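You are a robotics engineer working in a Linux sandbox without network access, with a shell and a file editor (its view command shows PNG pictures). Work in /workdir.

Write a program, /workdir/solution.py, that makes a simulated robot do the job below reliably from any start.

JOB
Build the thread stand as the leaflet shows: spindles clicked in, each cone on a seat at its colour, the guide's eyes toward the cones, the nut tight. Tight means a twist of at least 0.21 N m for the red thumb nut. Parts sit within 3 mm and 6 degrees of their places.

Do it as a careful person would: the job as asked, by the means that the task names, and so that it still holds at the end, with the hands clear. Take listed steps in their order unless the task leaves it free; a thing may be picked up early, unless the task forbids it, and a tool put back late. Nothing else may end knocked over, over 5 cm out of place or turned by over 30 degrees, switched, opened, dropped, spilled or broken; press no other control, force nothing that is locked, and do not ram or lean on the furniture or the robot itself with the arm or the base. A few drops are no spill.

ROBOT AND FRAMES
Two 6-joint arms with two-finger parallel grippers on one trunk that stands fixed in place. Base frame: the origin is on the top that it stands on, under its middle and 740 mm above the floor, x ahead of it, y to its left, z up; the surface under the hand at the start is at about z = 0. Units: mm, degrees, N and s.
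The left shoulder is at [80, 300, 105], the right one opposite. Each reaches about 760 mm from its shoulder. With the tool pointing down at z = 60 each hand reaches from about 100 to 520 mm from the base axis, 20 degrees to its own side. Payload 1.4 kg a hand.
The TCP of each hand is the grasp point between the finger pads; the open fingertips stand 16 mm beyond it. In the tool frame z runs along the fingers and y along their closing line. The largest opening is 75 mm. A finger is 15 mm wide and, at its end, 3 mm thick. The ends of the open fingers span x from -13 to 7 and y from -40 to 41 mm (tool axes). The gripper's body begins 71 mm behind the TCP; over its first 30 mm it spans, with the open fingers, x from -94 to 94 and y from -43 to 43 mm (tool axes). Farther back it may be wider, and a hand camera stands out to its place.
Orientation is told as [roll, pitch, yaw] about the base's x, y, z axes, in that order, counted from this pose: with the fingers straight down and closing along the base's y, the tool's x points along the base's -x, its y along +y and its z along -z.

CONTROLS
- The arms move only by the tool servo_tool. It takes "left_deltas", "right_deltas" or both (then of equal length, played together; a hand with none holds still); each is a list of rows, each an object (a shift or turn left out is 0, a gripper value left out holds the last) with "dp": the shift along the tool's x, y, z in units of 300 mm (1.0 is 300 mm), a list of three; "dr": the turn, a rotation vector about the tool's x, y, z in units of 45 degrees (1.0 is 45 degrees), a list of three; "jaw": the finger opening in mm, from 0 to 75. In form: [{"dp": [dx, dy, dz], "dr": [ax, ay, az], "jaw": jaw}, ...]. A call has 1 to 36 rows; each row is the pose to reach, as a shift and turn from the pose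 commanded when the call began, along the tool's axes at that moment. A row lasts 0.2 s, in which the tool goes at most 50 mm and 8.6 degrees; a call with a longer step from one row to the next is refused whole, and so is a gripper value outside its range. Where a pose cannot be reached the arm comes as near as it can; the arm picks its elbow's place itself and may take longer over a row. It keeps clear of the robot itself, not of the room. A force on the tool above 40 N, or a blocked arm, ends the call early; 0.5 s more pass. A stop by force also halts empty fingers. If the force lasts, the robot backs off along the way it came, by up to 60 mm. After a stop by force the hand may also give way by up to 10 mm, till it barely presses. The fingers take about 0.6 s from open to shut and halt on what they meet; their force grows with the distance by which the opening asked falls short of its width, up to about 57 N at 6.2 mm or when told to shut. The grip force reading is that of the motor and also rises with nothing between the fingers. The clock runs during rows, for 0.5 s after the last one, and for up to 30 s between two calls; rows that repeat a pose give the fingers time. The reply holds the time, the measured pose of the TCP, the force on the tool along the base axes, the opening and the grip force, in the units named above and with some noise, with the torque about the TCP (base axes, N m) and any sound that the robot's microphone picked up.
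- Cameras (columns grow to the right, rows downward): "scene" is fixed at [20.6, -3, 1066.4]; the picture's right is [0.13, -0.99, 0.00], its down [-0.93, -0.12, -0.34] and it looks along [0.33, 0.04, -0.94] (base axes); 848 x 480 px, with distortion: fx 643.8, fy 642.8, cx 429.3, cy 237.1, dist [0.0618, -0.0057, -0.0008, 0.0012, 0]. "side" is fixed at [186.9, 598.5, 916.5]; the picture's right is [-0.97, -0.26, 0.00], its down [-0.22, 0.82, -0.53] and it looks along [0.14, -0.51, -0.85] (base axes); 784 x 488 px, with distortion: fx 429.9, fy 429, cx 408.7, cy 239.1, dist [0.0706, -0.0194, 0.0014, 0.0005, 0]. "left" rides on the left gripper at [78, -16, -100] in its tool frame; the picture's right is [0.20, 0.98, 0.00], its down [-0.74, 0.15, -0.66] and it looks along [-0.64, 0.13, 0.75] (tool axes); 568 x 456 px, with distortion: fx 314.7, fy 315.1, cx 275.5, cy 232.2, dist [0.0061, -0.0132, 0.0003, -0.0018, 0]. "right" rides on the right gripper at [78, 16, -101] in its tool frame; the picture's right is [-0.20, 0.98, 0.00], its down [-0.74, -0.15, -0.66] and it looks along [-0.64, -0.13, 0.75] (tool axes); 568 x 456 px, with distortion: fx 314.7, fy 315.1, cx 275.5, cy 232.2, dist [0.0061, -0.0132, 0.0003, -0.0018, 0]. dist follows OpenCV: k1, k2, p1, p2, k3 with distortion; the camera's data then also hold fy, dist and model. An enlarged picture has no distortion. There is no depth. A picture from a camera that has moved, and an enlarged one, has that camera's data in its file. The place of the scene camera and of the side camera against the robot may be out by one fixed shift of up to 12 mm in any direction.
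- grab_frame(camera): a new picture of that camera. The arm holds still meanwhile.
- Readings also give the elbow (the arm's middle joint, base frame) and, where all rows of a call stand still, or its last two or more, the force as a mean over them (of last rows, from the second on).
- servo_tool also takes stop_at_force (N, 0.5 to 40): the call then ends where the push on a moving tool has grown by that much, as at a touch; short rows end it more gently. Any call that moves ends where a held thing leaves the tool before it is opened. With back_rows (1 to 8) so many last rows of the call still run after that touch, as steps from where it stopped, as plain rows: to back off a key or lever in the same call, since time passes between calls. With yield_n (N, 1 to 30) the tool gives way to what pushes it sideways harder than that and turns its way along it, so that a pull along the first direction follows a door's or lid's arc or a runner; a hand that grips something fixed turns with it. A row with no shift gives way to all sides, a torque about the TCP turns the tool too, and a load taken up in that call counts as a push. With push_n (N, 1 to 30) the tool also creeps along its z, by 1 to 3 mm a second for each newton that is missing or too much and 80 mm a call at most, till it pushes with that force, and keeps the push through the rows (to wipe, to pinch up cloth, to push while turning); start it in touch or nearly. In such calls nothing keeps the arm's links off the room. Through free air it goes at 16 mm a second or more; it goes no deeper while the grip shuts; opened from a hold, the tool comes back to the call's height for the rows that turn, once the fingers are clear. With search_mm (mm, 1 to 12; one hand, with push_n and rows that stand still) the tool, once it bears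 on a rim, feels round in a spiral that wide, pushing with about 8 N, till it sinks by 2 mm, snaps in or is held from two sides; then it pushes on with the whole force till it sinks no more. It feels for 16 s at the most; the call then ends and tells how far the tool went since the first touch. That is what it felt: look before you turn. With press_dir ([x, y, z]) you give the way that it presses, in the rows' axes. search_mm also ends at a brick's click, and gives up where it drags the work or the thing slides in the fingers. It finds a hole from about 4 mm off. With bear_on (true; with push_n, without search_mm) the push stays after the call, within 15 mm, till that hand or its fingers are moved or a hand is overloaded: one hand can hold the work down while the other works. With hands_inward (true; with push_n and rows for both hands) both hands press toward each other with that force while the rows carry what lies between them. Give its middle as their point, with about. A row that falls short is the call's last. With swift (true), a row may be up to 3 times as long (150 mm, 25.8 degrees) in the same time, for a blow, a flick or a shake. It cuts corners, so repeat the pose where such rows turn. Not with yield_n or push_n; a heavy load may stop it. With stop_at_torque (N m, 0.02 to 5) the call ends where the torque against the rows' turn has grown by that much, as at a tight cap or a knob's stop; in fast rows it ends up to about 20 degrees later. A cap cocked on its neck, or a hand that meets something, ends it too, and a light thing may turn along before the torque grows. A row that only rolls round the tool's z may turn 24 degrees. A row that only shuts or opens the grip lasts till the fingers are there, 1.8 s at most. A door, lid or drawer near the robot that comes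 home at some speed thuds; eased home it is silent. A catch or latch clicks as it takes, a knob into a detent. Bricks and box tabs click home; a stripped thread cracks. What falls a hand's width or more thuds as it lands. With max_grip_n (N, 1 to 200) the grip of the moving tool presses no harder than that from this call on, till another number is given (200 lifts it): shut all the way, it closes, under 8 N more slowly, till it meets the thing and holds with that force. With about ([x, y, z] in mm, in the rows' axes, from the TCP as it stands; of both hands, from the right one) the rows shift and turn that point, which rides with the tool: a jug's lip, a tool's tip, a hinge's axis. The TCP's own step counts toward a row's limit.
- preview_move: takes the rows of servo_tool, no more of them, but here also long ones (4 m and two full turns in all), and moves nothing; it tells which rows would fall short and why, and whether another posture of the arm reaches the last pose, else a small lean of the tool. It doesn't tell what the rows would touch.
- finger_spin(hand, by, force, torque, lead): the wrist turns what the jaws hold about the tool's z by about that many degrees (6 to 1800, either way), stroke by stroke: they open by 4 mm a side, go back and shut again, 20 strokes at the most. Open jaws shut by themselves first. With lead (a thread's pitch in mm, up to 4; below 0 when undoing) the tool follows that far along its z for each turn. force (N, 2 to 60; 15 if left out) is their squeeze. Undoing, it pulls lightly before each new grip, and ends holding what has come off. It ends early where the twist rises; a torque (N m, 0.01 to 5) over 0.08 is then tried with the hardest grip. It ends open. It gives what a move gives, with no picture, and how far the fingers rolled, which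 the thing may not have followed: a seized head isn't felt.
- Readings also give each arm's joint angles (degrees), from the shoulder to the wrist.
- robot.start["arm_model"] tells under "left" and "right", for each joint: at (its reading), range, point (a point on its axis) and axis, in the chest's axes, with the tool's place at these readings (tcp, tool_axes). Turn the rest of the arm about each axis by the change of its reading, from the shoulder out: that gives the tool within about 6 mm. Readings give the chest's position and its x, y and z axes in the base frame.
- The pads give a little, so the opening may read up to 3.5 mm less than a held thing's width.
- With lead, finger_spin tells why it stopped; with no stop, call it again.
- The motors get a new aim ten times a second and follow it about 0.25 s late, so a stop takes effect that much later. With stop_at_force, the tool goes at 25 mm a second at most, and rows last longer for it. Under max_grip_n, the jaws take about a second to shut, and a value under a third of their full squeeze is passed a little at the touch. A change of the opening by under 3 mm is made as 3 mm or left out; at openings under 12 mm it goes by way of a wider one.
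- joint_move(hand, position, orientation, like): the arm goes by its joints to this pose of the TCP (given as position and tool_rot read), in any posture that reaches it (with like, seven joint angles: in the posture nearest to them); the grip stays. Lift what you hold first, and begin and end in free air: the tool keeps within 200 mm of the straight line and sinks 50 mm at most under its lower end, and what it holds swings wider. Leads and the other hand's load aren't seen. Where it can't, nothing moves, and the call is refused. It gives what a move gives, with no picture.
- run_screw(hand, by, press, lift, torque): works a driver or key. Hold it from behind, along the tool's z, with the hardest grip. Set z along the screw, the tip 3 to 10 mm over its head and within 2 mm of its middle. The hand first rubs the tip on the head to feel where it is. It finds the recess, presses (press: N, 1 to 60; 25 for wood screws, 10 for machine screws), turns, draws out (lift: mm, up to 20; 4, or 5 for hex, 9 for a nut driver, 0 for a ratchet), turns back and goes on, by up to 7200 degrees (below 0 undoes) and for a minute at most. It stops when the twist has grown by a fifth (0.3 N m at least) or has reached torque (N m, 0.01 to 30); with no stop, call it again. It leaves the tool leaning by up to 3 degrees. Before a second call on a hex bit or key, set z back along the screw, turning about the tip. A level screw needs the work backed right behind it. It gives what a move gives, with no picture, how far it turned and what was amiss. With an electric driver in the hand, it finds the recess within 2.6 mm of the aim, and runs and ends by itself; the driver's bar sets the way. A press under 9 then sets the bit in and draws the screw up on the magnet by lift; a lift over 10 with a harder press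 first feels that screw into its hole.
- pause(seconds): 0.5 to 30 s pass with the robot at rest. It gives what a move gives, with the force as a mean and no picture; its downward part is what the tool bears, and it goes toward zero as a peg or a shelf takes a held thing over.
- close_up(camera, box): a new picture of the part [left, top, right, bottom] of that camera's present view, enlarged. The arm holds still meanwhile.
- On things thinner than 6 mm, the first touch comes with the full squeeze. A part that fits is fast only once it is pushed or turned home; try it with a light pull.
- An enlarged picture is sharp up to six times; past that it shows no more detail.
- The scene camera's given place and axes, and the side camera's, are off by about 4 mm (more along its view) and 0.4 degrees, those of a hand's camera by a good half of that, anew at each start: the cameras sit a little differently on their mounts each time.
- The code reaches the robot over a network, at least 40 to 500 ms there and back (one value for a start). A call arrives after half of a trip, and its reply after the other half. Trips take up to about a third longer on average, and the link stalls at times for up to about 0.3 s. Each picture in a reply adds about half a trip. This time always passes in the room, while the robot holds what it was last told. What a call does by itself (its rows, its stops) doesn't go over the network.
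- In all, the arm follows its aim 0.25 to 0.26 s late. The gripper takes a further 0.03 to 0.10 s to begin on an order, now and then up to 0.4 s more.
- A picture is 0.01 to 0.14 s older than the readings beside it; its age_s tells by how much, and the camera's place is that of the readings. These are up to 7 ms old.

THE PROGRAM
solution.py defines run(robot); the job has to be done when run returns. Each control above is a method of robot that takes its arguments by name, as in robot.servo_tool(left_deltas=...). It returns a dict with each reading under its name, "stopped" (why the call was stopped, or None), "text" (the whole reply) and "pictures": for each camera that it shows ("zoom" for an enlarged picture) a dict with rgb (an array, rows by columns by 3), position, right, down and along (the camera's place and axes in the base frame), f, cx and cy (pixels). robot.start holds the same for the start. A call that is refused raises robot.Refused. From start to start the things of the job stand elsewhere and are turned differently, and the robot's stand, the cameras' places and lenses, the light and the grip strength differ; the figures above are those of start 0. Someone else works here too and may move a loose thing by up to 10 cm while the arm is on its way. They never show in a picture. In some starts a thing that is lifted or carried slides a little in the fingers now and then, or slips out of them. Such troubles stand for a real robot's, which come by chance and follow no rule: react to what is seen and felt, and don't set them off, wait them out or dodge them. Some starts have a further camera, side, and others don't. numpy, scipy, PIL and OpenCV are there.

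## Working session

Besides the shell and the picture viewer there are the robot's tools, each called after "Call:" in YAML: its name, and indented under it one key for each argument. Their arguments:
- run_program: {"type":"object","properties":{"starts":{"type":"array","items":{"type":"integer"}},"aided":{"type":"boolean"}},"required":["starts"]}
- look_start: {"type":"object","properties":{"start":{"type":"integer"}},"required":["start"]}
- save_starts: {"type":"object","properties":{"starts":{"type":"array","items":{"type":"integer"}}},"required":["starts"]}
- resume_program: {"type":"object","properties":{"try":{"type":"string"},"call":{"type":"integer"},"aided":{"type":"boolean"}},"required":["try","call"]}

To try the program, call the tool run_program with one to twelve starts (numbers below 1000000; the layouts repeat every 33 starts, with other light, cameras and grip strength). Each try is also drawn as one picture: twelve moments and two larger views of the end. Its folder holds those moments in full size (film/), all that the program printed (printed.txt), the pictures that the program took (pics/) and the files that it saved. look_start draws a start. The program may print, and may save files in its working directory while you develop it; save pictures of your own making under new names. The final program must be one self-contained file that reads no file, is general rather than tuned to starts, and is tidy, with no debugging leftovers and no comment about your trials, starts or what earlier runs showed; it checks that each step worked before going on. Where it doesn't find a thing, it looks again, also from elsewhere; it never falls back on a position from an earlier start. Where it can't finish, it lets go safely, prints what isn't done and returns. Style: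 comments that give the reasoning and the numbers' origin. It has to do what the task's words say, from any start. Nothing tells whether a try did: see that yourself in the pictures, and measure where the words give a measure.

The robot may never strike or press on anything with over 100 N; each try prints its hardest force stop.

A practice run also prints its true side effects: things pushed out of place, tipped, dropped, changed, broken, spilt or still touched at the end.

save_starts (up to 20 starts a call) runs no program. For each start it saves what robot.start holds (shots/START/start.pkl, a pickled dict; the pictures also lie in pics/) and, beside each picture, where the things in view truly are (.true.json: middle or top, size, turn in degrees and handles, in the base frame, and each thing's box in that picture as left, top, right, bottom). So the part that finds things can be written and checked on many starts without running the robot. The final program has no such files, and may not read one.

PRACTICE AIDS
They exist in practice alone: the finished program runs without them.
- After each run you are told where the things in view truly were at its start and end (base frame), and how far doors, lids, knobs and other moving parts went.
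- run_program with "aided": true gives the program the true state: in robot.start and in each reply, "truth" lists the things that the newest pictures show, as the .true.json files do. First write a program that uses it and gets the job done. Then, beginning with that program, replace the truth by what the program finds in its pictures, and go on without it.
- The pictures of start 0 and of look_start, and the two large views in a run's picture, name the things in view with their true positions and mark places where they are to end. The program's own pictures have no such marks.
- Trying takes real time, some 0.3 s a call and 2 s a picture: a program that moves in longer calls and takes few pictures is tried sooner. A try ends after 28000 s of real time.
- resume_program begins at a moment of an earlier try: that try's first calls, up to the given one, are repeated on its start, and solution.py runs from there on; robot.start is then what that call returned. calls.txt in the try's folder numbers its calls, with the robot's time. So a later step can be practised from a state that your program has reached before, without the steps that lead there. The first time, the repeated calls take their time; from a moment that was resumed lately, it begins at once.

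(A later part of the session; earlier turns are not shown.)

```bash
cd /workdir; cat src/70_handling.py src/80_fitting.py
```

```text
# ----------------------------------------------------------------------------------------------
# Handling. The hand comes and goes along its own axis, which keeps the part in its camera's view,
# and it lifts and lowers straight up and down.
# ----------------------------------------------------------------------------------------------
def free_length(arm, T, way, longest):
    """How far, up to longest mm, the tool can go from T along a direction."""
    lengths = np.arange(0, longest + 1, 5)
    poses = np.array([shift(way * length) @ T for length in lengths])
    blocked = np.flatnonzero(joint_room(arm.joints_for(poses)) < 2)
    return lengths[max(blocked[0] - 1, 0)] if len(blocked) else lengths[-1]


def clear_of(part, T):
    """How far back along its axis the tool must be for even shut fingers to clear the part."""
    backs = np.arange(10, 130, 5)
    hands = Thing("hand", hand_shape(0), np.array([T @ shift(0, 0, -back) for back in backs]))
    return backs[np.argmax(clearance([hands], [part]) > 8)]


def loose_in_hand(part, tool):
    """Between flat pads a part can slide and swing, but hardly leave their plane."""
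    lever = np.eye(6)
    lever[3:, :3] = np.cross(np.eye(3), part.T[:3, 3] - tool[:3, 3]).T
    return lever @ spread(tool, (0.7, 2, 1), (2, 0.8, 2)) @ lever.T


def landmark(cell, target, *without):
    """A target as a fit may move it, and the other things. The mast has play in its socket. The
    base lies flat, and the spindles that have clicked in are one with it."""
    if target.shape is MAST:
        return target.at(target.T, spread(target.T, (1, 1, 1.5), (2, 2, 1))), cell.standing(target, *without)
    fast = [thing for thing in cell.standing(*without) if thing.shape is SPINDLE and thing.site]
    shape = Assembly([(BASE, KEYED[0]), *((SPINDLE, thing.site.pose) for thing in fast)])
    return (Thing(target.name, shape, target.T, spread(target.T, (0.3, 0.3, 0.5), (2.5, 2.5, 1.5))),
            cell.standing(target, *fast, *without))


def swings(arm, degrees):
    """Turns of the held part about the fingers' closing line, up to so many degrees either way."""
    step = min(200 / arm.held.size(), 2)
    ticks = np.arange(-(degrees // step), degrees // step + 1) * step
    return inv(arm.in_hand) @ turn(1, ticks * DEG) @ arm.in_hand


def inspect(cell, arm, part, reach):
    """Measures a part that the hand is about to take, with that hand's camera."""
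    view = cell.view(arm, part.middle(), min(0.8 * part.size(), 200) + 2 * reach + 20)
    seen, others, giver = part.at(part.T), cell.standing(part), cell.other(arm)
    if giver.held is part:
        sweep([view], seen, swings(giver, reach), 4, 1, others, across_sight(view, part.middle()))
        seen.cov = loose_in_hand(part, giver.tcp()) + spread(seen.T, [0.3] * 3, [2] * 3)
    else:
        sweep([view], seen, KEYED, reach, 1.5, others)
        # Its height is free by 1.5 mm, to take up what the arm's model misses here.
        seen.cov = spread(np.eye(4), (0.4, 0.4, 3), (5, 5, 1.5))
    fit([view], [seen], 2.5, others, {seen: seen.T if giver.held is part else part.T})
    note("inspect", [view], [seen], twist_between(part.T, seen.T))
    if seen.support < 0.55 or seen.seen < 25:
        raise Lost(part, "is not where it was")
    part.T = seen.T
    if giver.held is part:
        giver.in_hand = inv(giver.tcp()) @ part.T


def take_hold(cell, arm, part, grip):
    """Comes up to the part, looking as it comes, and shuts the fingers on it."""
    G = grip.roll @ grip.pose
    T = part.T @ G
    near = clear_of(part, T)
    far = free_length(arm, T, -T[:3, 2], near + 40)
    cell.travel(arm, arm.joints_for(T @ shift(0, 0, -far)), grip.width + GAPE)
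    inspect(cell, arm, part, 12)
    if far > near + 10:
        arm.glide(part.T @ G @ shift(0, 0, -near))
        inspect(cell, arm, part, 4)
    T = part.T @ G
    arm.glide(T, 12)
    arm.settle(T, 1.0)
    note("at grip", twist_between(T, arm.tcp()))
    arm.jaws(0, 6, max_grip_n=KINDS[part.shape].force)
    note("shut", arm.reading("gripper_width"), arm.reading("gripper_force"), twist_between(T, arm.tcp()))
    # The pads give, so the opening may read 3.5 mm under the part's width.
    if not grip.width - 5 < arm.reading("gripper_width") < grip.width + 3:
        arm.jaws(grip.width + GAPE)
        arm.glide(T @ shift(0, 0, -far))
        raise Lost(part, "was missed by the fingers")
    # Shutting squares the part between the pads, so only a miss within their plane remains.
    miss = twist_between(np.eye(4), inv(arm.tcp()) @ T) * (0, 1, 0, 1, 0, 1)
    arm.held, arm.in_hand, arm.hold = part, nudged(np.eye(4), miss) @ inv(grip.pose), arm.reading("gripper_width")


def pick(cell, part, move):
    arm = move.arm
    take_hold(cell, arm, part, move.grip)
    arm.glide(shift(UP * free_length(arm, arm.tcp(), UP, 60)) @ arm.tcp(), 12)
    note("lifted", arm.reading("gripper_width"), arm.reading("contact_force"))


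def draw_back(arm, part):
    T = arm.tcp()
    arm.glide(T @ shift(0, 0, -free_length(arm, T, -T[:3, 2], clear_of(part, T) + 15)), 15)


def let_go(cell, arm):
    """Takes the strain out of the arm, so that it does not spring, then opens and draws back."""
    part = arm.held
    arm.ramp([arm.q])
    arm.jaws(arm.reading("gripper_width") + GAPE)
    arm.held = None
    draw_back(arm, part)


def hand_over(cell, part, move):
    """The other arm brings the part to the meeting, and this move's arm takes it there."""
    giver = cell.other(move.arm)
    cell.travel(giver, giver.joints_for(move.meeting @ inv(giver.in_hand)))
    take_hold(cell, move.arm, part, move.grip)
    let_go(cell, giver)
    cell.park(giver)


def take_up(cell, part, moves):
    """Follows a plan till the part is in its last grip. Returns the arm that has it."""
    if moves[0].arm.held is not part:
        cell.park(cell.other(moves[0].arm))
        pick(cell, part, moves[0])
    for move in moves[1:]:
        cell.park(move.arm)
        hand_over(cell, part, move)
    return moves[-1].arm


def watch(cell, arm, point):
    """Brings the other arm's camera to see the point from the side of this arm's camera."""
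    watcher = cell.other(arm)
    sight = (arm.tcp() @ arm.lens_mount())[:3, 3] - point
    postures = cell.outlooks(watcher, point, (200, 520), (12, 50))
    across = (watcher.frames(postures)[-1] @ watcher.lens_mount())[:, :3, 3] - point
    alike = np.abs(unit(across[:, :2]) @ unit(sight[:2]))
    costs = 4 * alike ** 2 + np.linalg.norm(across, axis=1) / 100
    points = point + np.array(list(itertools.product((-12, 12), (-12, 12), (2, 25))))
    blockers = [*cell.standing(), *arm.body()]
    return [watcher] if cell.go_and_look(watcher, postures, points, blockers, costs, 1.0) else []


def sight_work(cell, eyes, target, point, width, search):
    """Measures the held part and its target in the same pictures. Their distance from each other
    is then exact, whatever the arms' models miss. Returns the target as the first eye has it."""
    arm, (seen, others) = eyes[0], landmark(cell, target)
    part, tool = arm.held, arm.tcp()
    views = [cell.view(eye, point, width) for eye in eyes]
    sweep(views, part, swings(arm, search), search, 1, [seen, *others], tool[:3, [0, 2]].T)
    part.cov = loose_in_hand(part, tool)
    for view in views[1:]:
        # The two arms' models differ by a mm or two, so the second camera is set by what both see.
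        view.camera.cov = spread(view.camera.T, [0.15] * 3, [1.5] * 3)
    priors = {t: t.T for t in (part, seen, *(view.camera for view in views))}
    align(views, [part, seen], point, 5, others)
    fit(views, [part, seen], 1.8, others, priors)
    note("work", views, [part, seen], twist_between(tool @ arm.in_hand, part.T), twist_between(target.T, seen.T))
    if seen.support < 0.55:
        raise Lost(target, "is not where it was")
    if part.support < 0.55:
        raise Trouble(f"the {part.name} does not show clearly in the fingers")
    arm.in_hand = inv(tool) @ part.T
    return seen


# ----------------------------------------------------------------------------------------------
# Fitting. A site is a part's final pose in its target's frame, and how deep it goes in.
# ----------------------------------------------------------------------------------------------
Site = collections.namedtuple("Site", "target pose depth")


def tool_for(arm, goal, height):
    """The tool's pose that has the held part so high over its goal."""
    return shift(UP * height) @ goal @ inv(arm.in_hand)


def offset(arm, goal):
    return arm.held.T[:3, 3] - goal[:3, 3]


def push(arm, goal, force, height=None):
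    """Presses on the held part's foot with a force (N) while it stands upright over its goal."""
    height = offset(arm, goal)[2] if height is None else height
    arm.ramp([arm.bear(tool_for(arm, goal, height), goal[:3, 3] + UP * height, force)])


def line_up(cell, eyes, site, widths, within):
    """Brings the part to hang 4 mm over its site. Returns its goal as the carrying arm has it."""
    arm = eyes[0]
    for look, width in enumerate(widths):
        mouth = apply(site.target.T @ site.pose, UP * site.depth)
        seen = sight_work(cell, eyes, site.target, (mouth + arm.held.middle()) / 2 if look == 0 else mouth + 12 * UP,
                          width, 6 if look == 0 else 1.5)
        goal = seen.T @ site.pose
        T = tool_for(arm, goal, site.depth + 4)
        if look == 0:
            arm.glide(T, 10)
        arm.settle(T, within, arm.in_hand[:3, 3])
        note("lined up", twist_between(T @ arm.in_hand, arm.held.T))
    return goal


def enter(arm, goal, rim, deep=5.0, wiggle=0.0):
    """Lowers the part some mm past a rim. If it lands on the rim, it is drawn toward the middle
    under a light push, harder each time and turning some degrees to and fro, till it drops in."""
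    arm.glide(tool_for(arm, goal, rim - deep), 3)
    for step in range(9):
        off = offset(arm, goal)
        note("enter", off - UP * rim, arm.reading("contact_force"))
        if off[2] < rim - deep / 2:
            return
        down = 2 + 0.5 * step
        push(arm, goal @ turn(2, wiggle * DEG * (-1) ** step),
             -down * (UP + min(0.2 * step, 1.2) * unit(off * (1, 1, 0))), off[2] - 1)
    raise Trouble(f"the {arm.held.name} does not go in")


def lower(arm, goal):
    """Slides the part down to its goal, 20 mm at a time, and presses it there lightly."""
    while offset(arm, goal)[2] > 4:
        before = offset(arm, goal)[2]
        arm.glide(tool_for(arm, goal, max(before - 20, 0)), 7)
        note("lower", offset(arm, goal), arm.reading("contact_force"))
        if offset(arm, goal)[2] > before - 2:
            break
    push(arm, goal, -4 * UP)
    note("down", twist_between(goal, arm.held.T), arm.reading("contact_force"))


def click_home(arm, goal):
    """Pushes harder step by step till the click is heard; push fits take up to 25 N."""
    for force in range(10, 38, 4):
        push(arm, goal, -force * UP, 1)
        note("press", force, twist_between(goal, arm.held.T), arm.reading("contact_force"))
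        if "heard" in arm.cell.reply["text"]:
            push(arm, goal, -2 * UP, 0)
            return
    push(arm, goal, -2 * UP, 0)
    raise Trouble("the spindle does not click")


def measure(cell, arm, part, site):
    """By how many mm a part that has been let go sits too high, as this arm's camera sees it."""
    target, others = landmark(cell, site.target, part)
    goal = target.T @ site.pose
    view = cell.view(arm, apply(goal, UP * min(part.shape.high[2] / 2, 40)), 260 if site.target.shape is BASE else 110)
    seen = part.at(goal)
    align([view], [target], goal[:3, 3], 5, [*others, seen])
    fit([view], [target], 2, [*others, seen])
    goal = target.T @ site.pose
    seen.T = shift(UP * (site.depth / 2 - 1)) @ goal
    turns = turn(2, np.arange(-10, 11) * DEG) if part.shape is BAR else KEYED
    sweep([view], seen, turns, site.depth / 2 + 1, 0.5, [*others, target], [UP])
    # What it sits in or on keeps it from straying sideways.
    seen.cov = spread(seen.T, (1.5, 1.5, 3 if part.shape in (MAST, BAR) else 0.01), (0.4, 0.4, 3))
    fit([view], [seen], 2, [*others, target])
    note("measure", [view], [seen, target], twist_between(goal, seen.T))
    if target.support < 0.5 and target.seen > 0:
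        raise Lost(site.target, "is not where it was")
    if seen.support < 0.5:
        raise Lost(part, "is not in its place")
    return seen.T[2, 3] - goal[2, 3]


def rise_for(part, site):
    """How high over its site the part comes in."""
    return site.depth + (8 if part.shape is NUT else 15)


def install(cell, arm, site):
    """Puts the held part into its site, lets go of it and checks that it sits there."""
    part = arm.held
    site = site._replace(pose=site.pose @ best_spin(cell, arm, site.target.T @ site.pose, rise_for(part, site)))
    goal = site.target.T @ site.pose
    cell.travel(arm, arm.joints_for(tool_for(arm, goal, rise_for(part, site))))
    # Cones and seats have 3 mm to spare over a spindle's point. The rest need a second camera,
    # and so does a hand so tilted that its own camera misses the base.
    close = part.shape not in (SEAT, CONE)
    blind = lean_of(arm.tcp() @ TOOL_DOWN) > 42 * DEG
    eyes = [arm] + (watch(cell, arm, goal[:3, 3] + UP * site.depth) if close or blind else [])
    goal = line_up(cell, eyes, site, (150, 90) if close else (260,), 0.5 if close else 1.0)
    if part.shape is NUT:
        # The nut slides 9 mm down the stud before the thread takes it.
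        enter(arm, goal, site.depth, 9, 10)
        for angle in (10, -10):
            push(arm, goal @ turn(2, angle * DEG), -4 * UP, 6)
    else:
        enter(arm, goal, site.depth, 5 if close else 10, 1.5 * close)
        if part.shape is BAR:
            arm.glide(tool_for(arm, goal, 14), 5)
            enter(arm, goal, 11, 5, 2)
        (click_home if part.shape is SPINDLE else lower)(arm, goal)
    let_go(cell, arm)
    part.T = site.target.T @ site.pose
    if part.shape is not NUT:
        too_high = measure(cell, arm, part, site)
        part.T = shift(too_high * UP) @ part.T
        if too_high > 2:
            raise Trouble(f"the {part.name} sits {too_high:.0f} mm too high")
    part.site = site


def set_down(cell, arm, goal):
    """Stands the held part on the table."""
    part = arm.held
    goal = goal @ best_spin(cell, arm, goal, 25)
    cell.travel(arm, arm.joints_for(tool_for(arm, goal, 25)))
    lower(arm, goal)
    let_go(cell, arm)
    part.T = level(*part.T[:2, 3], 0, yaw_of(part.T))
```

```bash
cd /workdir; cat src/85_nut.py src/88_mending.py src/90_job.py; cat dev/x11.py dev/xlib.py dev/devtools.py dev/dry.sh dev/dryall.sh dev/build.py
```

```text
# ----------------------------------------------------------------------------------------------
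# The nut. No wrist can point straight down at that height, so the tilted hand swings round the
# stud, stroke by stroke. The thread is right-handed, with a pitch of 1 mm.
# ----------------------------------------------------------------------------------------------
TIGHT = 0.21 + 0.14  # N m: the job's twist, and a margin for what the joints' friction hides
AJAR = 44  # the opening that clears the nut's corners on the way back


def stroke_span(cell, arm, grip, nut):
    """The widest span of headings (degrees, low to high) through which a grip can turn the nut."""
    headings = np.arange(0, 360, 5)
    q = arm.joints_for(np.stack([nut.T @ shift(0, 0, h) @ turn(2, headings * DEG) @ grip.pose for h in (1, 9)], 1))
    free = joint_room(q).min(1) > 4
    if free.any():
        free[free] = cell.room(arm, q[free, 0], AJAR, cell.standing(nut)) > 2.5
    # Two rounds, as a span may pass zero.
    runs = [list(run) for is_free, run in itertools.groupby(range(2 * len(free)), lambda k: free[k % len(free)])
            if is_free]
    widest = max(runs, key=len, default=[0])
    # Strokes of over 90 degrees would save little.
    spare = max(5 * (widest[-1] - widest[0]) - 90, 0) / 2
    return 5 * widest[0] + spare, 5 * widest[-1] - spare


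def sight_nut(view, nut, bar, others):
    """Measures the bar, which may have turned in its play, and then the nut on the stud above it.
    Returns both as seen."""
    seen_bar, seen_nut = bar.at(bar.T), nut.at(nut.T)
    sweep([view], seen_bar, turn(2, np.arange(-12, 12.1) * DEG), 4, 1, [*others, seen_nut])
    seen_bar.cov = spread(seen_bar.T, (0.3, 0.3, 3), (2, 2, 1.5))
    fit([view], [seen_bar], 2, [*others, seen_nut])
    seen_nut.T = seen_bar.T @ shift(0, 0, 12 + 7)
    sweep([view], seen_nut, KEYED, 9, 0.5, [*others, seen_bar], [UP])
    seen_nut.cov = spread(seen_nut.T, (1, 1, 0.01), (0.4, 0.4, 3))
    fit([view], [seen_nut], 2, [*others, seen_bar])
    note("nut", [view], [seen_nut, seen_bar], apply(inv(seen_bar.T), seen_nut.T[:3, 3]) - 12 * UP)
    if seen_bar.support < 0.5:
        raise Lost(bar.site.target.site.target, "is not where it was")
    if seen_nut.support < 0.5:
        raise Lost(nut, "is not on the stud")
    return seen_nut, seen_bar


class Strokes:
    """An arm's strokes round the stud. Headings are in degrees and fall as the nut goes down."""

    def __init__(self, cell, nut, bar):
        self.cell, self.nut, self.bar = cell, nut, bar
        self.goal = nut.T = nut.site.target.T @ nut.site.pose
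        self.height = self.askew = 7.0
        spans = [(*stroke_span(cell, arm, grip, nut), arm, grip)
                 for arm in cell.arms for grip in KINDS[NUT].grips if grip.cost < 1]
        self.low, self.high, self.arm, self.grip = max(
            spans, key=lambda span: span[1] - span[0] - np.linalg.norm(span[2].tcp()[:3, 3] - nut.T[:3, 3]) / 30
            + cell.random.uniform(0, 20 * cell.whim))
        if self.high - self.low < 20:
            raise Trouble("no hand has room to turn the nut")
        self.middle = (self.low + self.high) / 2
        note("strokes", self.arm.name, self.low, self.high, self.arm.joints_for(self.tool(self.high)) / DEG)

    def tool(self, heading):
        return self.goal @ shift(0, 0, self.height + 1) @ turn(2, np.multiply(heading, DEG)) @ self.grip.pose

    def heading(self):
        return self.middle + yaw_of(self.grip.pose @ inv(self.tool(self.middle)) @ self.arm.tcp() @ inv(self.grip.pose)) / DEG

    def come(self):
        arm, T = self.arm, self.tool(self.middle)
        self.cell.park(self.cell.other(arm))
        self.cell.travel(arm, arm.joints_for(T @ shift(0, 0, -free_length(arm, T, -T[:3, 2], 40))), AJAR)
        arm.glide(T, 12)

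    def swing(self, heading, jaw, step=8.0, wait=1, **options):
        """Returns the twist (N m) with which the hand then turns the nut down."""
        start = self.heading()
        headings = np.linspace(start, heading, int(abs(heading - start) / step) + 2)[1:]
        self.arm.follow(self.arm.joints_for(self.tool(headings)), jaw, wait, **options)
        lever = self.goal[:3, 3] + 10 * UP - self.arm.tcp()[:3, 3]
        twist = self.arm.reading("wrist_torque") - np.cross(lever, self.arm.reading("contact_force")) / 1000
        note("swing", self.heading(), jaw, float(twist[2]), self.arm.reading("wrist_torque"), self.arm.reading("contact_force"),
             self.arm.reading("gripper_width"), twist_between(self.tool(self.heading()), self.arm.tcp()))
        return twist[2]

    def look(self):
        """With the fingers open: measures the nut's height, the stud's place and the bar's turn."""
        cell = self.cell
        view = cell.view(self.arm, self.goal[:3, 3], 150)
        self.nut.T = shift(UP * self.height) @ self.goal
        nut, bar = sight_nut(view, self.nut, self.bar, cell.standing(self.nut, self.bar))
        self.bar.T, self.height = bar.T, max(apply(inv(bar.T), nut.T[:3, 3])[2] - 12, 0)
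        self.goal = level(*(nut.T[:3, 3] - UP * self.height), yaw_of(self.goal))
        self.askew = wrap(yaw_of(bar.T) - yaw_of(cell.things[0].T)) / DEG

    def run_down(self):
        """Quick strokes till the nut is nearly down or the twist rises. Returns the free twist."""
        twists, span = [], self.high - self.low
        for _ in range(15):
            self.swing(self.middle, AJAR)
            self.look()
            if self.height < 0.5:
                return np.median(twists) if twists else 0.1
            for _ in range(int(np.clip((self.height - 0.3) * 360 / span, 1, 900 / span))):
                self.swing(self.high, AJAR)
                try:
                    twists.append(self.swing(self.low, 0, max_grip_n=40, stop_at_torque=0.3))
                except Stopped:
                    break
                self.height = max(self.height - span / 400, 0)
        raise Trouble("the nut does not run down the stud")

    def tighten(self, free):
        """Turns on by 8 degrees at a time, till the twist is high enough."""
        for _ in range(int(600 / (self.high - self.low)) + 1):
            self.swing(self.high, AJAR)
            self.arm.jaws(0, 6, max_grip_n=60)
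            for heading in np.arange(self.high - 8, self.low - 1, -8):
                if self.swing(heading, 0, 3, 0) - free >= TIGHT:
                    return
        raise Trouble("the nut does not get tight")

    def square_up(self):
        """Turning the nut drags the mast and the bar round by their play, 4 or 5 degrees each.
        They are turned back with a grip that is too light to undo the nut."""
        for _ in range(5):
            self.arm.ramp([self.arm.q])
            self.arm.jaws(AJAR)
            self.look()
            if abs(self.askew + 2) < 1.5:
                return
            self.arm.jaws(0, 8, max_grip_n=10)
            self.swing(self.heading() - self.askew - 2, 0, 1.5, 0)
        raise Trouble("the bar stands askew")


def screw_down(cell, nut, bar):
    strokes = Strokes(cell, nut, bar)
    strokes.come()
    strokes.tighten(strokes.run_down())
    strokes.square_up()
    if strokes.height > 1.5:
        raise Trouble("the nut is stuck above the bar")
    draw_back(strokes.arm, nut)


# ----------------------------------------------------------------------------------------------
# Mending: finding again what has been moved or dropped.
# ----------------------------------------------------------------------------------------------
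STEEL = "white grey black"
SHOWS = {BASE: "white", SEAT: "grey", NUT: "red", SPINDLE: STEEL, MAST: STEEL, BAR: "black"}


def find_again(survey, thing, known):
    """The best match for a thing in any way that it can lie, on the table or on the base."""
    tints, found = SHOWS.get(thing.shape, thing.name.split()[0]), []
    for tilt in RESTS[thing.shape]:
        upright = tilt in (0, 180) and thing.shape in (SEAT, NUT, CONE)
        poses = (KEYED if upright else yaws(6 if thing.size() < 150 else 3, 360 if tilt else 180)) @ resting(thing.shape, tilt)
        variants = {BAR: bar_rolls(0, -90), BASE: END_FOR_END}.get(thing.shape, KEYED)
        found.append(survey.find(thing.name, thing.shape, tints,
                                 shift(7 * UP * (thing.shape is BAR)) @ poses, known, variants))
    return max(filter(None, found), key=lambda match: match.merit, default=None)


def refind(cell, thing):
    """Looks for a thing round its last place, then all over the table."""
    riders = [other for other in cell.things if other.site] if thing.shape is BASE else []
    known, views = cell.standing(thing, *riders), []
    here, span = thing.middle()[:2], 130 + thing.size() / 2
    cell.things.remove(thing) if thing.shape is not BASE else None
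    cell.unknown = [Thing("somewhere", Shape([box((-span, span), (-span, span), (0, 105))]), shift(*here, 0))]
    try:
        for area in ((here - span, here + span), TABLE):
            views += look_over(cell, *area, 3)
            found = find_again(Survey(views, cell.tables, *area), thing, known) if views else None
            if found:
                break
        else:
            raise Trouble(f"the {thing.name} is nowhere to be seen")
    finally:
        cell.unknown = []
        cell.things.append(thing) if thing.shape is not BASE else None
    note("REFOUND", views[:4], [found], twist_between(thing.T, found.T)[3:])
    thing.T, thing.site = found.T, None
    for rider in sorted(riders, key=lambda rider: rider.site.target is not thing):
        rider.T = rider.site.target.T @ rider.site.pose


def back_off(cell, arm):
    """Gets a hand out of whatever it touches: a loaded one upward, an empty one along its axis."""
    T = arm.tcp()
    if arm.held:
        arm.glide(shift(UP * free_length(arm, T, UP, 45)) @ T, 8)
    elif cell.room(arm, arm.q[None])[0] < 15:
        arm.glide(T @ shift(0, 0, -free_length(arm, T, -T[:3, 2], 50)), 10)


def recover(cell, trouble):
    for arm in cell.arms:
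        back_off(cell, arm)
    if isinstance(trouble, Lost):
        for arm in cell.arms:
            if not arm.held:
                arm.jaws(75)
        refind(cell, trouble.thing)


# ----------------------------------------------------------------------------------------------
# The job, in the leaflet's order.
# ----------------------------------------------------------------------------------------------
KIT = {BASE: 1, SPINDLE: 5, SEAT: 5, CONE: 5, MAST: 1, BAR: 1, NUT: 1, LEAFLET: 1}


def get_ready(cell):
    """Calibrates the arms and finds all things. Returns the colours of the five places."""
    rise_from_start(cell)
    base, rack = first_look(cell)
    guess, sightings = base.T, {arm: [] for arm in cell.arms}
    cell.things = [base]
    # Till the survey, the hands keep above the cones, and higher still while they may be 3 cm off.
    mast_room = Thing("rack", Shape([box((-170, 170), (-55, 55), (0, 205))]), rack.T)
    cell.unknown = [canopy(125, True), mast_room]
    calibrate(cell, base, sightings, guess, 4, (240, 450), (30, 88))
    cell.unknown = [canopy(105, True), mast_room]
    calibrate(cell, base, sightings, guess, 5, (180, 330), (25, 88))
    views = []
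    for _ in range(3):
        views += look_over(cell, *WORK_AREA, 2)
        things = find_all(cell, views)
        missing = collections.Counter(KIT) - collections.Counter(thing.shape for thing in things)
        note("found", len(views), things)
        if not missing:
            cell.things, cell.unknown = things, []
            colours = read_marks(cell, views)
            if colours:
                return colours
    raise Trouble("some parts are not to be seen")


def of_shape(cell, shape):
    return [thing for thing in cell.things if thing.shape is shape]


def leaflet_steps(cell, colours):
    """Each step is a list of places, each with the parts that may go there. The heights follow
    from the parts' sizes: holes and socket end 6.5 mm above the table, a seat rests on a
    spindle's collar, and the 12 mm bar on the mast's shoulder."""
    base, (mast,) = cell.things[0], of_shape(cell, MAST)
    spindle_top = 6.5 + SPINDLE.high[2]
    cones = {thing.name: thing for thing in of_shape(cell, CONE)}
    return {
        "spindles": [(Site(base, shift(*hole, 6.5), PIN), of_shape(cell, SPINDLE)) for hole in HOLES],
        "seats": [(Site(base, shift(*hole, 21), spindle_top - 21), of_shape(cell, SEAT)) for hole in HOLES],
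        "cones": [(Site(base, shift(*hole, 25), spindle_top - 25), [cones[f"{colour} cone"]])
                  for hole, colour in zip(HOLES, colours)],
        "mast": [(Site(base, shift(*SOCKET, 6.5), SOCKET_TOP - 6.5), [mast])],
        "bar": [(Site(mast, shift(0, 0, SHOULDER), MAST_TOP - SHOULDER), of_shape(cell, BAR))],
        "nut": [(Site(mast, shift(0, 0, SHOULDER + 12), MAST_TOP - SHOULDER - 12), of_shape(cell, NUT))],
    }


def stage_nut(cell, steps):
    """A nut that the finished stand would put out of reach is moved while it can be."""
    finished, poses = [], {cell.things[0]: cell.things[0].T}
    for site, parts in itertools.chain(*list(steps.values())[2:]):
        poses[parts[0]] = poses[site.target] @ site.pose
        finished.append(parts[0].at(poses[parts[0]]))
    *finished, goal = finished
    later = finished + [thing for thing in cell.things if thing.shape not in KINDS]
    (site, (nut,)), = steps["nut"]
    cost = plan(cell, nut, goal.T, rise_for(nut, site), later, 1).cost
    if cost > AWKWARD:
        better, first, spot = plan_relay(cell, nut, goal.T, rise_for(nut, site), later)
        note("PLAN stage nut", cost, better, spot if spot is None else spot[:2, 3])
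        if better < cost + 2:
            set_down(cell, take_up(cell, nut, first.moves), spot)


def fetch(cell, part, site):
    """Gets a part into a grip that suits its site, if need be by way of the table or the other
    hand. Returns the arm that has it."""
    goal, rise = site.target.T @ site.pose, rise_for(part, site)
    meeting.cache_clear()
    best = plan(cell, part, goal, rise)
    if best.cost > AWKWARD + 4 * (part.shape is BAR):
        cost, first, spot = plan_relay(cell, part, goal, rise)
        note("PLAN relay", part.name, best.cost, cost, [move.arm.name for move in first.moves], spot if spot is None else spot[:2, 3])
        if cost < best.cost:
            set_down(cell, take_up(cell, part, first.moves), spot)
            best = plan(cell, part, goal, rise)
    if not best.moves:
        raise Trouble(f"no grip takes the {part.name} to its place")
    note("PLAN", part.name, best.cost, [(move.arm.name, move.grip.width, round(np.arccos(-move.grip.pose[2, 2]) / DEG)) for move in best.moves])
    return take_up(cell, part, best.moves)


def next_choice(cell, places):
    """The part and the place to do next. The places farthest from the robot come first, so that
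    the hand need not reach over finished work, and what is hard to take waits till it has room.
    But the spindle beside the mast stays hard to take, so it gets the first choice of holes."""
    mast, = of_shape(cell, MAST)
    options = sorted(((k, part) for k, (_, parts) in enumerate(places) for part in parts if not part.site),
                     key=lambda option: -np.linalg.norm((cell.things[0].T @ places[option[0]][0].pose)[:2, 3]))
    beside = [(k, part) for k, part in options if part.shape is SPINDLE and np.linalg.norm((part.T - mast.T)[:2, 3]) < 55]
    for choices in (beside, options) if options[1:] else ():
        best = (AWKWARD, None)
        for k, part in choices[:15]:
            site = places[k][0]
            cost = plan(cell, part, site.target.T @ site.pose, rise_for(part, site), longest=1).cost
            if cost < best[0]:
                best = (cost, (k, part))
            if cost < 3.5:
                break
        if best[1]:
            return best[1]
    return options[0]


def fit_part(cell, part, site):
    """Fetches and fits a part, mending what goes wrong."""
    for attempt in range(6):
        try:
            cell.whim = attempt / 2
            if not part.site:
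                install(cell, fetch(cell, part, site), site)
                checkpoint(cell, part.name)
            if part.shape is NUT:
                screw_down(cell, part, *of_shape(cell, BAR))
            return
        except Trouble as trouble:
            print(f"Trouble with the {part.name}: {trouble}")
            note("TROUBLE", trouble, traceback.format_exc()[-600:])
            recover(cell, trouble)
        finally:
            cell.whim = 0
    raise Trouble(f"the {part.name} could not be fitted")


def build(cell, steps, undone):
    for name, places in steps.items():
        if name in undone:
            if name not in ("bar", "nut"):
                stage_nut(cell, steps)
            places = [(site, parts) for site, parts in places
                      if not any(part.site and np.allclose(part.site.pose[:3, 3], site.pose[:3, 3]) for part in parts)]
            while places:
                k, part = next_choice(cell, places)
                fit_part(cell, part, places.pop(k)[0])
            undone.remove(name)
def body(robot):
    cell = CELL[0] = Cell(robot); DRAW[0] = False
    cell.colours = get_ready(cell); DRAW[0] = type(robot.r).__name__ != "Fake"; save_state(cell, 'ready')
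    steps = leaflet_steps(cell, cell.colours); undone = list(steps)
    try: build(cell, steps, undone)
    finally: print('undone', undone, 'fitted', sum(bool(t.site) for t in cell.things))
    for arm in cell.arms: cell.park(arm)
def run(robot): dev_run(robot, body)
def from_truth(t):
    shape = {'thread stand base': BASE, 'grey cone seat': SEAT, 'square mast': MAST, 'thread guide bar': BAR, 'steel spindle': SPINDLE}.get(t['name'], CONE if 'cone' in t['name'] else NUT)
    name = {BASE: 'base', SEAT: 'seat', MAST: 'mast', BAR: 'bar', SPINDLE: 'spindle', NUT: 'nut'}.get(shape, t['name'].split()[0] + ' cone')
    T = level(*t['centre'][:2], t['foot_top_z'][0], t['yaw'] * DEG)
    if shape is BAR: T = T @ shift(0, 12.7, 0)
    return Thing(name, shape, T)
def truth_world(truth, leaflet=(566, 83, -94.5), nut=None):
    things = [from_truth(t) for t in truth if 'spindle' not in t['name']]
    things.sort(key=lambda t: t.name != 'base')
    mast = [t for t in things if t.name == 'mast'][0]; x, y = mast.T[:2, 3]
    things += [Thing('spindle', SPINDLE, level(x, y + 42 * k, 9)) for k in range(5, 0, -1)]
    things.append(Thing('rack', RACK, level(x, y + 105, 0, -90 * DEG)))
    things.append(Thing('leaflet', LEAFLET, level(*leaflet[:2], 0, leaflet[2] * DEG)))
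    if nut and not [t for t in things if t.name == 'nut']: things.append(Thing('nut', NUT, level(*nut)))
    return things
def save_state(cell, name):
    idx = lambda t: None if t is None else cell.things.index(t)
    st = dict(n=SPY.n, tables=cell.tables, colours=getattr(cell, 'colours', None), things=[(t.name, t.T, t.site and (idx(t.site.target), t.site.pose, t.site.depth)) for t in cell.things],
              arms=[dict(errors=a.errors, aim=a.aim, way=a.way, mount=a.mount, in_hand=a.in_hand, hold=a.hold, held=idx(a.held)) for a in cell.arms])
    pickle.dump(st, open(f'state_{SPY.n}.pkl', 'wb')); say('STATE', name, f'clock {SPY.clock:.0f}')
def checkpoint(cell, name): save_state(cell, name)
def shape_named(n): return CONE if 'cone' in n else dict(base=BASE, seat=SEAT, mast=MAST, bar=BAR, spindle=SPINDLE, nut=NUT, rack=RACK, rest=REST, leaflet=LEAFLET)[n]
def load_state(robot, run, n, first=None):
    st = pickle.load(open(f'/workdir/runs/{run}/state_{n}.pkl', 'rb')); first = pickle.load(open(f'/workdir/runs/{first or run}/log.pkl', 'rb'))['start']
    now = robot.start; robot.start = first; cell = CELL[0] = Cell(robot); cell.reply = now; cell.unknown = []; robot.n = n
    cell.things = [Thing(n, shape_named(n), T) for n, T, _ in st['things']]; cell.tables = st['tables']; cell.colours = st['colours']
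    for t, (_, _, s) in zip(cell.things, st['things']): t.site = s and Site(cell.things[s[0]], *s[1:])
    for a, s in zip(cell.arms, st['arms']):
        a.q = solve_joints(a.foot, a.read_pose()); h = s.pop('held'); a.__dict__.update(s); a.held = None if h is None else cell.things[h]
    return cell
def named(cell, n): return [t for t in cell.things if t.name == n]


# ---- development only ----
import os, pickle, time, traceback
np.set_printoptions(precision=2, suppress=True, linewidth=200)
class Spy:
    def __init__(s, robot):
        s.r = robot; s.start = robot.start; s.Refused = robot.Refused; s.log = []; s.n = 0; s.clock = 0
    def __getattr__(s, name):
        def f(**k):
            t = time.time()
            try: r = getattr(s.r, name)(**k)
            except s.Refused as e:
                s.log.append(dict(name=name, args=k, refused=str(e))); raise
            s.n += 1; s.clock = r.get('clock', s.clock)
            lite = dict(r); lite['pictures'] = {c: {a: b for a, b in p.items() if a != 'rgb'} for c, p in r.get('pictures', {}).items()}
            s.log.append(dict(name=name, args=k, reply=lite, n=s.n, dt=time.time() - t))
            for l in r['text'].split('\n'):
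                if l and name not in ('close_up', 'grab_frame') and not l.startswith(('clock', 'left_', 'right_', 'chest', 'left joints', 'right joints', 'truth')): say('   |', l[:200])
            return r
        return f
SPY = None; NOTE_N = [0]; LINES = []; DRAW = [True]
def say(*a):
    LINES.append(f'[{SPY.n if SPY else 0}] ' + ' '.join(str(x) for x in a))
    if ECHO[0]: print(LINES[-1])
ECHO = [False]
def overlay(view, things, others=()):
    im = np.ascontiguousarray(np.clip(view.image, 0, 255).astype(np.uint8)[..., ::-1])
    for t in things:
        pts, px, nr, col = view.outline(t, [*things, *others])
        if not len(pts): continue
        sc = view.scale(pts.mean(0)); off = view.find_edges(px, nr, col, 1.5 + 0.15 * sc)
        for p, o in zip(px, off):
            cv2.circle(im, (int(round(p[0] * 8)), int(round(p[1] * 8))), 8, (0, 255, 0) if abs(o) < 0.8 + 0.15 * sc else (0, 0, 255), -1, cv2.LINE_AA, 3)
    return im
def note(*a):
    out = []; views = things = None
    for x in a:
        if isinstance(x, list) and x and isinstance(x[0], View): views = x
        elif isinstance(x, list) and x and isinstance(x[0], Thing):
            things = x; out += [f'<{t.name} {t.T[:3, 3].round(1)} lean {lean_of(t.T) / DEG:.1f} yaw {yaw_of(t.T) / DEG:.1f} sup {getattr(t, "support", -1):.2f}/{getattr(t, "seen", -1)}>' for t in x]
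        elif isinstance(x, np.ndarray) and x.shape == (6,) and np.abs(x[:3]).max() < 0.5: out.append(f'rot{(x[:3] / DEG).round(2)} mm{x[3:].round(2)}')
        elif isinstance(x, (float, np.floating)): out.append(f'{x:.2f}')
        else: out.append(x)
    if views and things and DRAW[0]:
        NOTE_N[0] += 1; os.makedirs('ov', exist_ok=True)
        ims = [overlay(v, things, [t for t in CELL[0].things if all(np.abs(t.T - u.T).max() > 8 or t.shape is not u.shape for u in things)] if CELL[0] else ()) for v in views]; H = max(i.shape[0] for i in ims)
        name = f'ov_{NOTE_N[0]:03d}.jpg'
        cv2.imwrite(name, np.hstack([np.pad(i, ((0, H - i.shape[0]), (0, 2), (0, 0))) for i in ims]), [1, 85]); out.append(name)
    say(*out)
CELL = [None]
def truth_things(start):
    return start.get('truth', [])
def dev_run(robot, body):
    global SPY
    SPY = Spy(robot); t0 = time.time(); c0 = time.process_time()
    try: body(SPY)
    except Exception:
        say(traceback.format_exc()); print(traceback.format_exc()[-900:])
    finally:
        start = dict(robot.start)
        pickle.dump(dict(start=start, log=SPY.log), open('log.pkl', 'wb'))
        open('notes.txt', 'w').write('\n'.join(LINES) + '\n')
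        print(f'calls {SPY.n} clock {SPY.clock:.0f} real {time.time() - t0:.0f} cpu {time.process_time() - c0:.0f}')
#!/bin/bash
# dry.sh xN.py [start]
cd /workdir; python3 dev/build.py dev/xlib.py dev/$1; cd /tmp/w
python3 /workdir/dev/tf.py ${2:-0} "exec(open('/workdir/dev/fakepatch.py').read())" > dry.txt 2>&1
grep -E "^\[[0-9]+\] PLAN|^calls" dry.txt | cut -c1-160; grep -A30 -m1 Traceback dry.txt | grep -vE '^\s+(\^|~)' | head -14 | cut -c1-200
#!/bin/bash
# dryall.sh starts...
cd /workdir; python3 dev/build.py dev/xlib.py dev/x11.py; cd /tmp/w
printf '%s\n' "$@" | xargs -P2 -I{} sh -c 'mkdir -p d{}; cd d{}; OMP_NUM_THREADS=1 python3 /workdir/dev/tf.py {} "exec(open(\"/workdir/dev/fakepatch.py\").read())" > dry.txt 2>&1'
for n in "$@"; do echo "$n: $(grep -E '^\[[0-9]+\] (PLAN|strokes)' d$n/dry.txt | sed -E "s/^\[[0-9]+\] PLAN //; s/(teal|pink|yellow|purple|black) cone/c/; s/spindle/sp/; s/seat/se/; s/\('(.)[a-z]*', [0-9]+, ([0-9]+)\)/\1\2/g; s/([0-9]\.[0-9])[0-9]/\1/g; s/[][]//g; s/^[0-9]+ (strokes .)[a-z]* ([0-9.]+) ([0-9.]+).*/\1 \2 \3/" | tr '\n' '|') $(grep -E '^(Trouble|undone|calls)' d$n/dry.txt | cut -c1-90 | uniq | tr '\n' ' ')"; done
import sys,glob
src=''.join(open(f).read() for f in sorted(glob.glob('/workdir/src/*.py')))
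extra=''.join(open(f).read() for f in ['/workdir/dev/devtools.py']+sys.argv[1:])
open('/workdir/solution.py','w').write(src+extra)
```

```bash
cd /workdir; cat dev/tf.py dev/fakepatch.py dev/pb.py dev/off.py; ls runs | tail -30
```

```text
import sys; sys.path.insert(0,'/workdir/dev')
from fake import *
m=load_module(); m.ECHO[0]=True; m.DRAW[0]=False
if len(sys.argv)>2: exec(sys.argv[2])
m.run(Fake(int(sys.argv[1]),m))
def _insp(cell,arm,part,reach): pass
m.inspect=_insp
_j=m.Arm.jaws
def jaws(s,opening,rows=4,**k):
    _j(s,opening if opening>0 or 'max_grip_n' not in k else W[0],rows)
W=[10]; m.Arm.jaws=jaws
_p=m.take_hold
def take_hold(cell,arm,part,G): W[0]=G.width; _p(cell,arm,part,G)
m.take_hold=take_hold
m.sight_work=lambda cell,eyes,target,*a: target
_c=m.click_home
def click_home(arm,goal):
    arm.cell.robot.r.state['text']='heard: snap'; _c(arm,goal); arm.cell.robot.r.state['text']=''
m.click_home=click_home
m.measure=lambda cell,arm,part,site:0
def look(s): s.height=0; s.askew=-2
m.Strokes.look=look
m.Strokes.tighten=lambda s,free:None
m.save_state=lambda *a:None
def get_ready(cell):
    import glob
    n=int(sys.argv[1]); m.rise_from_start(cell); cell.unknown=[]
    extra=pickle.load(open('/workdir/dev/extra.pkl','rb')).get(n%33,{})
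    cell.things=m.truth_world(cell.robot.start['truth'],**extra); return list(m.THREADS[:2])+['yellow','purple','black']
m.get_ready=get_ready
import sys,pickle,time; sys.path.insert(0,'/workdir/dev')
from fake import *
m=load_module(); np=m.np; m.DRAW[0]=False
EX=pickle.load(open('/workdir/dev/extra.pkl','rb'))
def world(n,upto=4):
    f=Fake(n,m); cell=m.Cell(f); cell.unknown=[]; cell.things=m.truth_world(f.start['truth'],**EX.get(n,{}))
    steps=m.leaflet_steps(cell,['teal','pink','yellow','purple','black'])
    for name in list(steps)[:upto]:
        for site,parts in steps[name]:
            p=[p for p in parts if not p.site][0]; p.T=site.target.T@site.pose; p.site=site
    return cell,steps
if __name__=='__main__':
  for n in map(int,sys.argv[1:]):
    for upto in (0,1,2,4):
        cell,steps=world(n,upto); (site,(bar,)),=steps['bar']
        mv=m.bar_moves(cell,bar,bar.T,40,(0,-10,10,-20,20))
        print(n,upto,EX.get(n),[(x.arm.name[0],round(x.cost,1),x.grip.width,round(x.grip.pose[0,3])) for x in mv][:6])
    mv=m.bar_moves(cell,bar,site.target.T@site.pose,46); print('  goal',[(x.arm.name[0],round(x.cost,1),x.grip.width,round(x.grip.pose[0,3])) for x in mv])
import sys; sys.path.insert(0,'/workdir/dev')
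from fake import *
from montage import montage
np.set_printoptions(precision=2,suppress=True,linewidth=170)
def build(*extra):
    src=''.join(open(f).read() for f in sorted(glob.glob('/workdir/src/*.py')))+''.join(open('/workdir/dev/'+f).read() for f in ('devtools.py',)+extra)
    p=f'/tmp/w/sol_{os.getpid()}.py'; open(p,'w').write(src); m=load_module(p); m.ECHO[0]=True; return m
def run_views(m,run,errors=None,only=None):
    """all pictures of a run as Views with calibrated cameras: {n:(view,eye,q,way)}"""
    R=Replay(run); c=m.Cell(R); c.unknown=[]
    if errors is None: errors=pickle.load(open(R.dir+'/cal.pkl','rb'))['errors']
    for a,e in zip(c.arms,errors): a.errors=e
    out={}
    for e in R.log:
        if 'refused' in e: continue
        if 'left_position' in e['reply']:
            c.reply=e['reply']; [a.update() for a in c.arms]
        if e['reply']['pictures'] and (only is None or e['n'] in only):
            name=e['args']['camera']; eye={'left':c.arms[0],'right':c.arms[1]}.get(name,name)
            T=eye.tcp()@eye.lens_mount() if name in('left','right') else c.places[name]
            v=m.View(list(R.reply(e)['pictures'].values())[0],m.Thing(name,None,T),c.blockers(eye)); v.tcps=[a.tcp() for a in c.arms]; v.reply=c.reply
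            v.rgb=list(R.reply(e)['pictures'].values())[0]['rgb']; out[e['n']]=v
    return c,out
def plane(v,O,ex,ey,xs,ys,s,step=None,gain=1):
    """picture of the plane O + x ex + y ey, with a mm grid"""
    x=np.arange(xs[0],xs[1],1/s); y=np.arange(ys[1],ys[0],-1/s); X,Y=np.meshgrid(x,y)
    P=np.array(O,float)+X[...,None]*np.array(ex)+Y[...,None]*np.array(ey); px=v.project(P).astype(np.float32)
    im=cv2.remap(np.ascontiguousarray(v.rgb[...,::-1]),px[...,0],px[...,1],cv2.INTER_CUBIC)
    if gain!=1: im=(255*(im/255.)**gain).astype(np.uint8)
    if step:
        g=im.copy()
        for a in np.arange(np.ceil(xs[0]/step)*step,xs[1],step): u=int(round((a-xs[0])*s)); cv2.line(g,(u,0),(u,len(y)),(255,255,0),1)
        for a in np.arange(np.ceil(ys[0]/step)*step,ys[1],step): u=int(round((ys[1]-a)*s)); cv2.line(g,(0,u),(len(x),u),(255,255,0),1)
        im=cv2.addWeighted(im,.75,g,.25,0)
        for a in np.arange(np.ceil(xs[0]/step/2)*step*2,xs[1],2*step): cv2.putText(im,f'{a:g}',(int((a-xs[0])*s)-5,10),0,.35,(0,0,255),1)
        for a in np.arange(np.ceil(ys[0]/step/2)*step*2,ys[1],2*step): cv2.putText(im,f'{a:g}',(0,int((ys[1]-a)*s)+4),0,.35,(0,0,255),1)
    return im
def tile(ims,cols,out='/workdir/dev/m1.png',scale=1): montage(ims,cols,out,scale)
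def side(m,v,T,xs,zs,s,step,gain=1):
    d=v.camera.T[:3,3]-T[:3,3]; ex=m.unit(np.cross(T[:3,2],d)); return plane(v,T[:3,3],ex,T[:3,2],xs,zs,s,step,gain)
def tune(m,make,p0,cases,reach=3,rounds=4,sd=2.):
    """cases: list of (views, T, cov). Fits shape parameters and poses together."""
    from scipy.optimize import least_squares
    p=np.array(p0,float); Ts=[c[1] for c in cases]; n=len(p)
    for r in range(rounds):
        data=[]; S=make(*p); dS=[make(*(p+1e-3*e)) for e in np.eye(n)]
        for k,(vs,T0,cov) in enumerate(cases):
            for v in vs:
                eye=m.apply(m.inv(Ts[k]),v.camera.T[:3,3]); rows=S.edges(eye); t=m.Thing('x',S,Ts[k])
                pts,px,nr,col=v.outline(t)
                if not len(pts): continue
                loc=m.apply(m.inv(Ts[k]),pts); sc=v.scale(pts.mean(0)); off=v.find_edges(px,nr,col,max(2,reach*sc*.55**r))
                G=[]
                for s2 in dS:
                    e2=s2.edges(eye)[:,:3]; i=np.linalg.norm(loc[:,None]-e2[None],axis=2).argmin(1); d=(e2[i]-loc)/1e-3; d[np.linalg.norm(d,axis=1)>20]=0; G.append(d)
                ok=np.isfinite(off); data.append((k,v,loc[ok],np.array(G)[:,ok],nr[ok],((px*nr).sum(1)+off)[ok],sc))
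        def res(x):
            o=[]
            for k,v,loc,G,nr,goal,sc in data:
                o.append(((v.project(m.apply(m.nudged(Ts[k],x[n+6*k:n+6*k+6]),loc+np.tensordot(x[:n],G,1)))*nr).sum(1)-goal)/(.3+.05*sc))
            for k,(vs,T0,cov) in enumerate(cases): o.append(np.linalg.cholesky(np.linalg.inv(cov)).T@m.twist_between(T0,m.nudged(Ts[k],x[n+6*k:n+6*k+6])))
            return np.r_[np.concatenate(o),(p+x[:n]-p0)/sd]
        s=least_squares(res,np.zeros(n+6*len(cases)),loss='soft_l1',x_scale='jac'); p=p+s.x[:n]; Ts=[m.nudged(T,s.x[n+6*k:n+6*k+6]) for k,T in enumerate(Ts)]
    print('params',p,'+-',np.sqrt(np.diag(np.linalg.pinv(s.jac.T@s.jac)))[:n]); return p,Ts
def resumed_views(m,run,first='010_start0',only=None):
    global Replay
    _R=Replay
    def R2(r):
        x=_R(r); x.start=pickle.load(open(f'/workdir/runs/{first}/log.pkl','rb'))['start']; return x
    Replay=R2
    try: return run_views(m,run,only=only)
    finally: Replay=_R
005_start33
006_start0
007_start0
008_start0
008_start20
009_start0
010_start0
011_start0
012_start0
013_start0
014_start0
015_start0
016_start0
017_start0
018_start0
019_start0
020_start0
021_start0
022_start0
023_start13
023_start16
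023_start22
023_start27
023_start29
023_start34
024_start26
024_start3
025_start1
025_start2
026_start0
```

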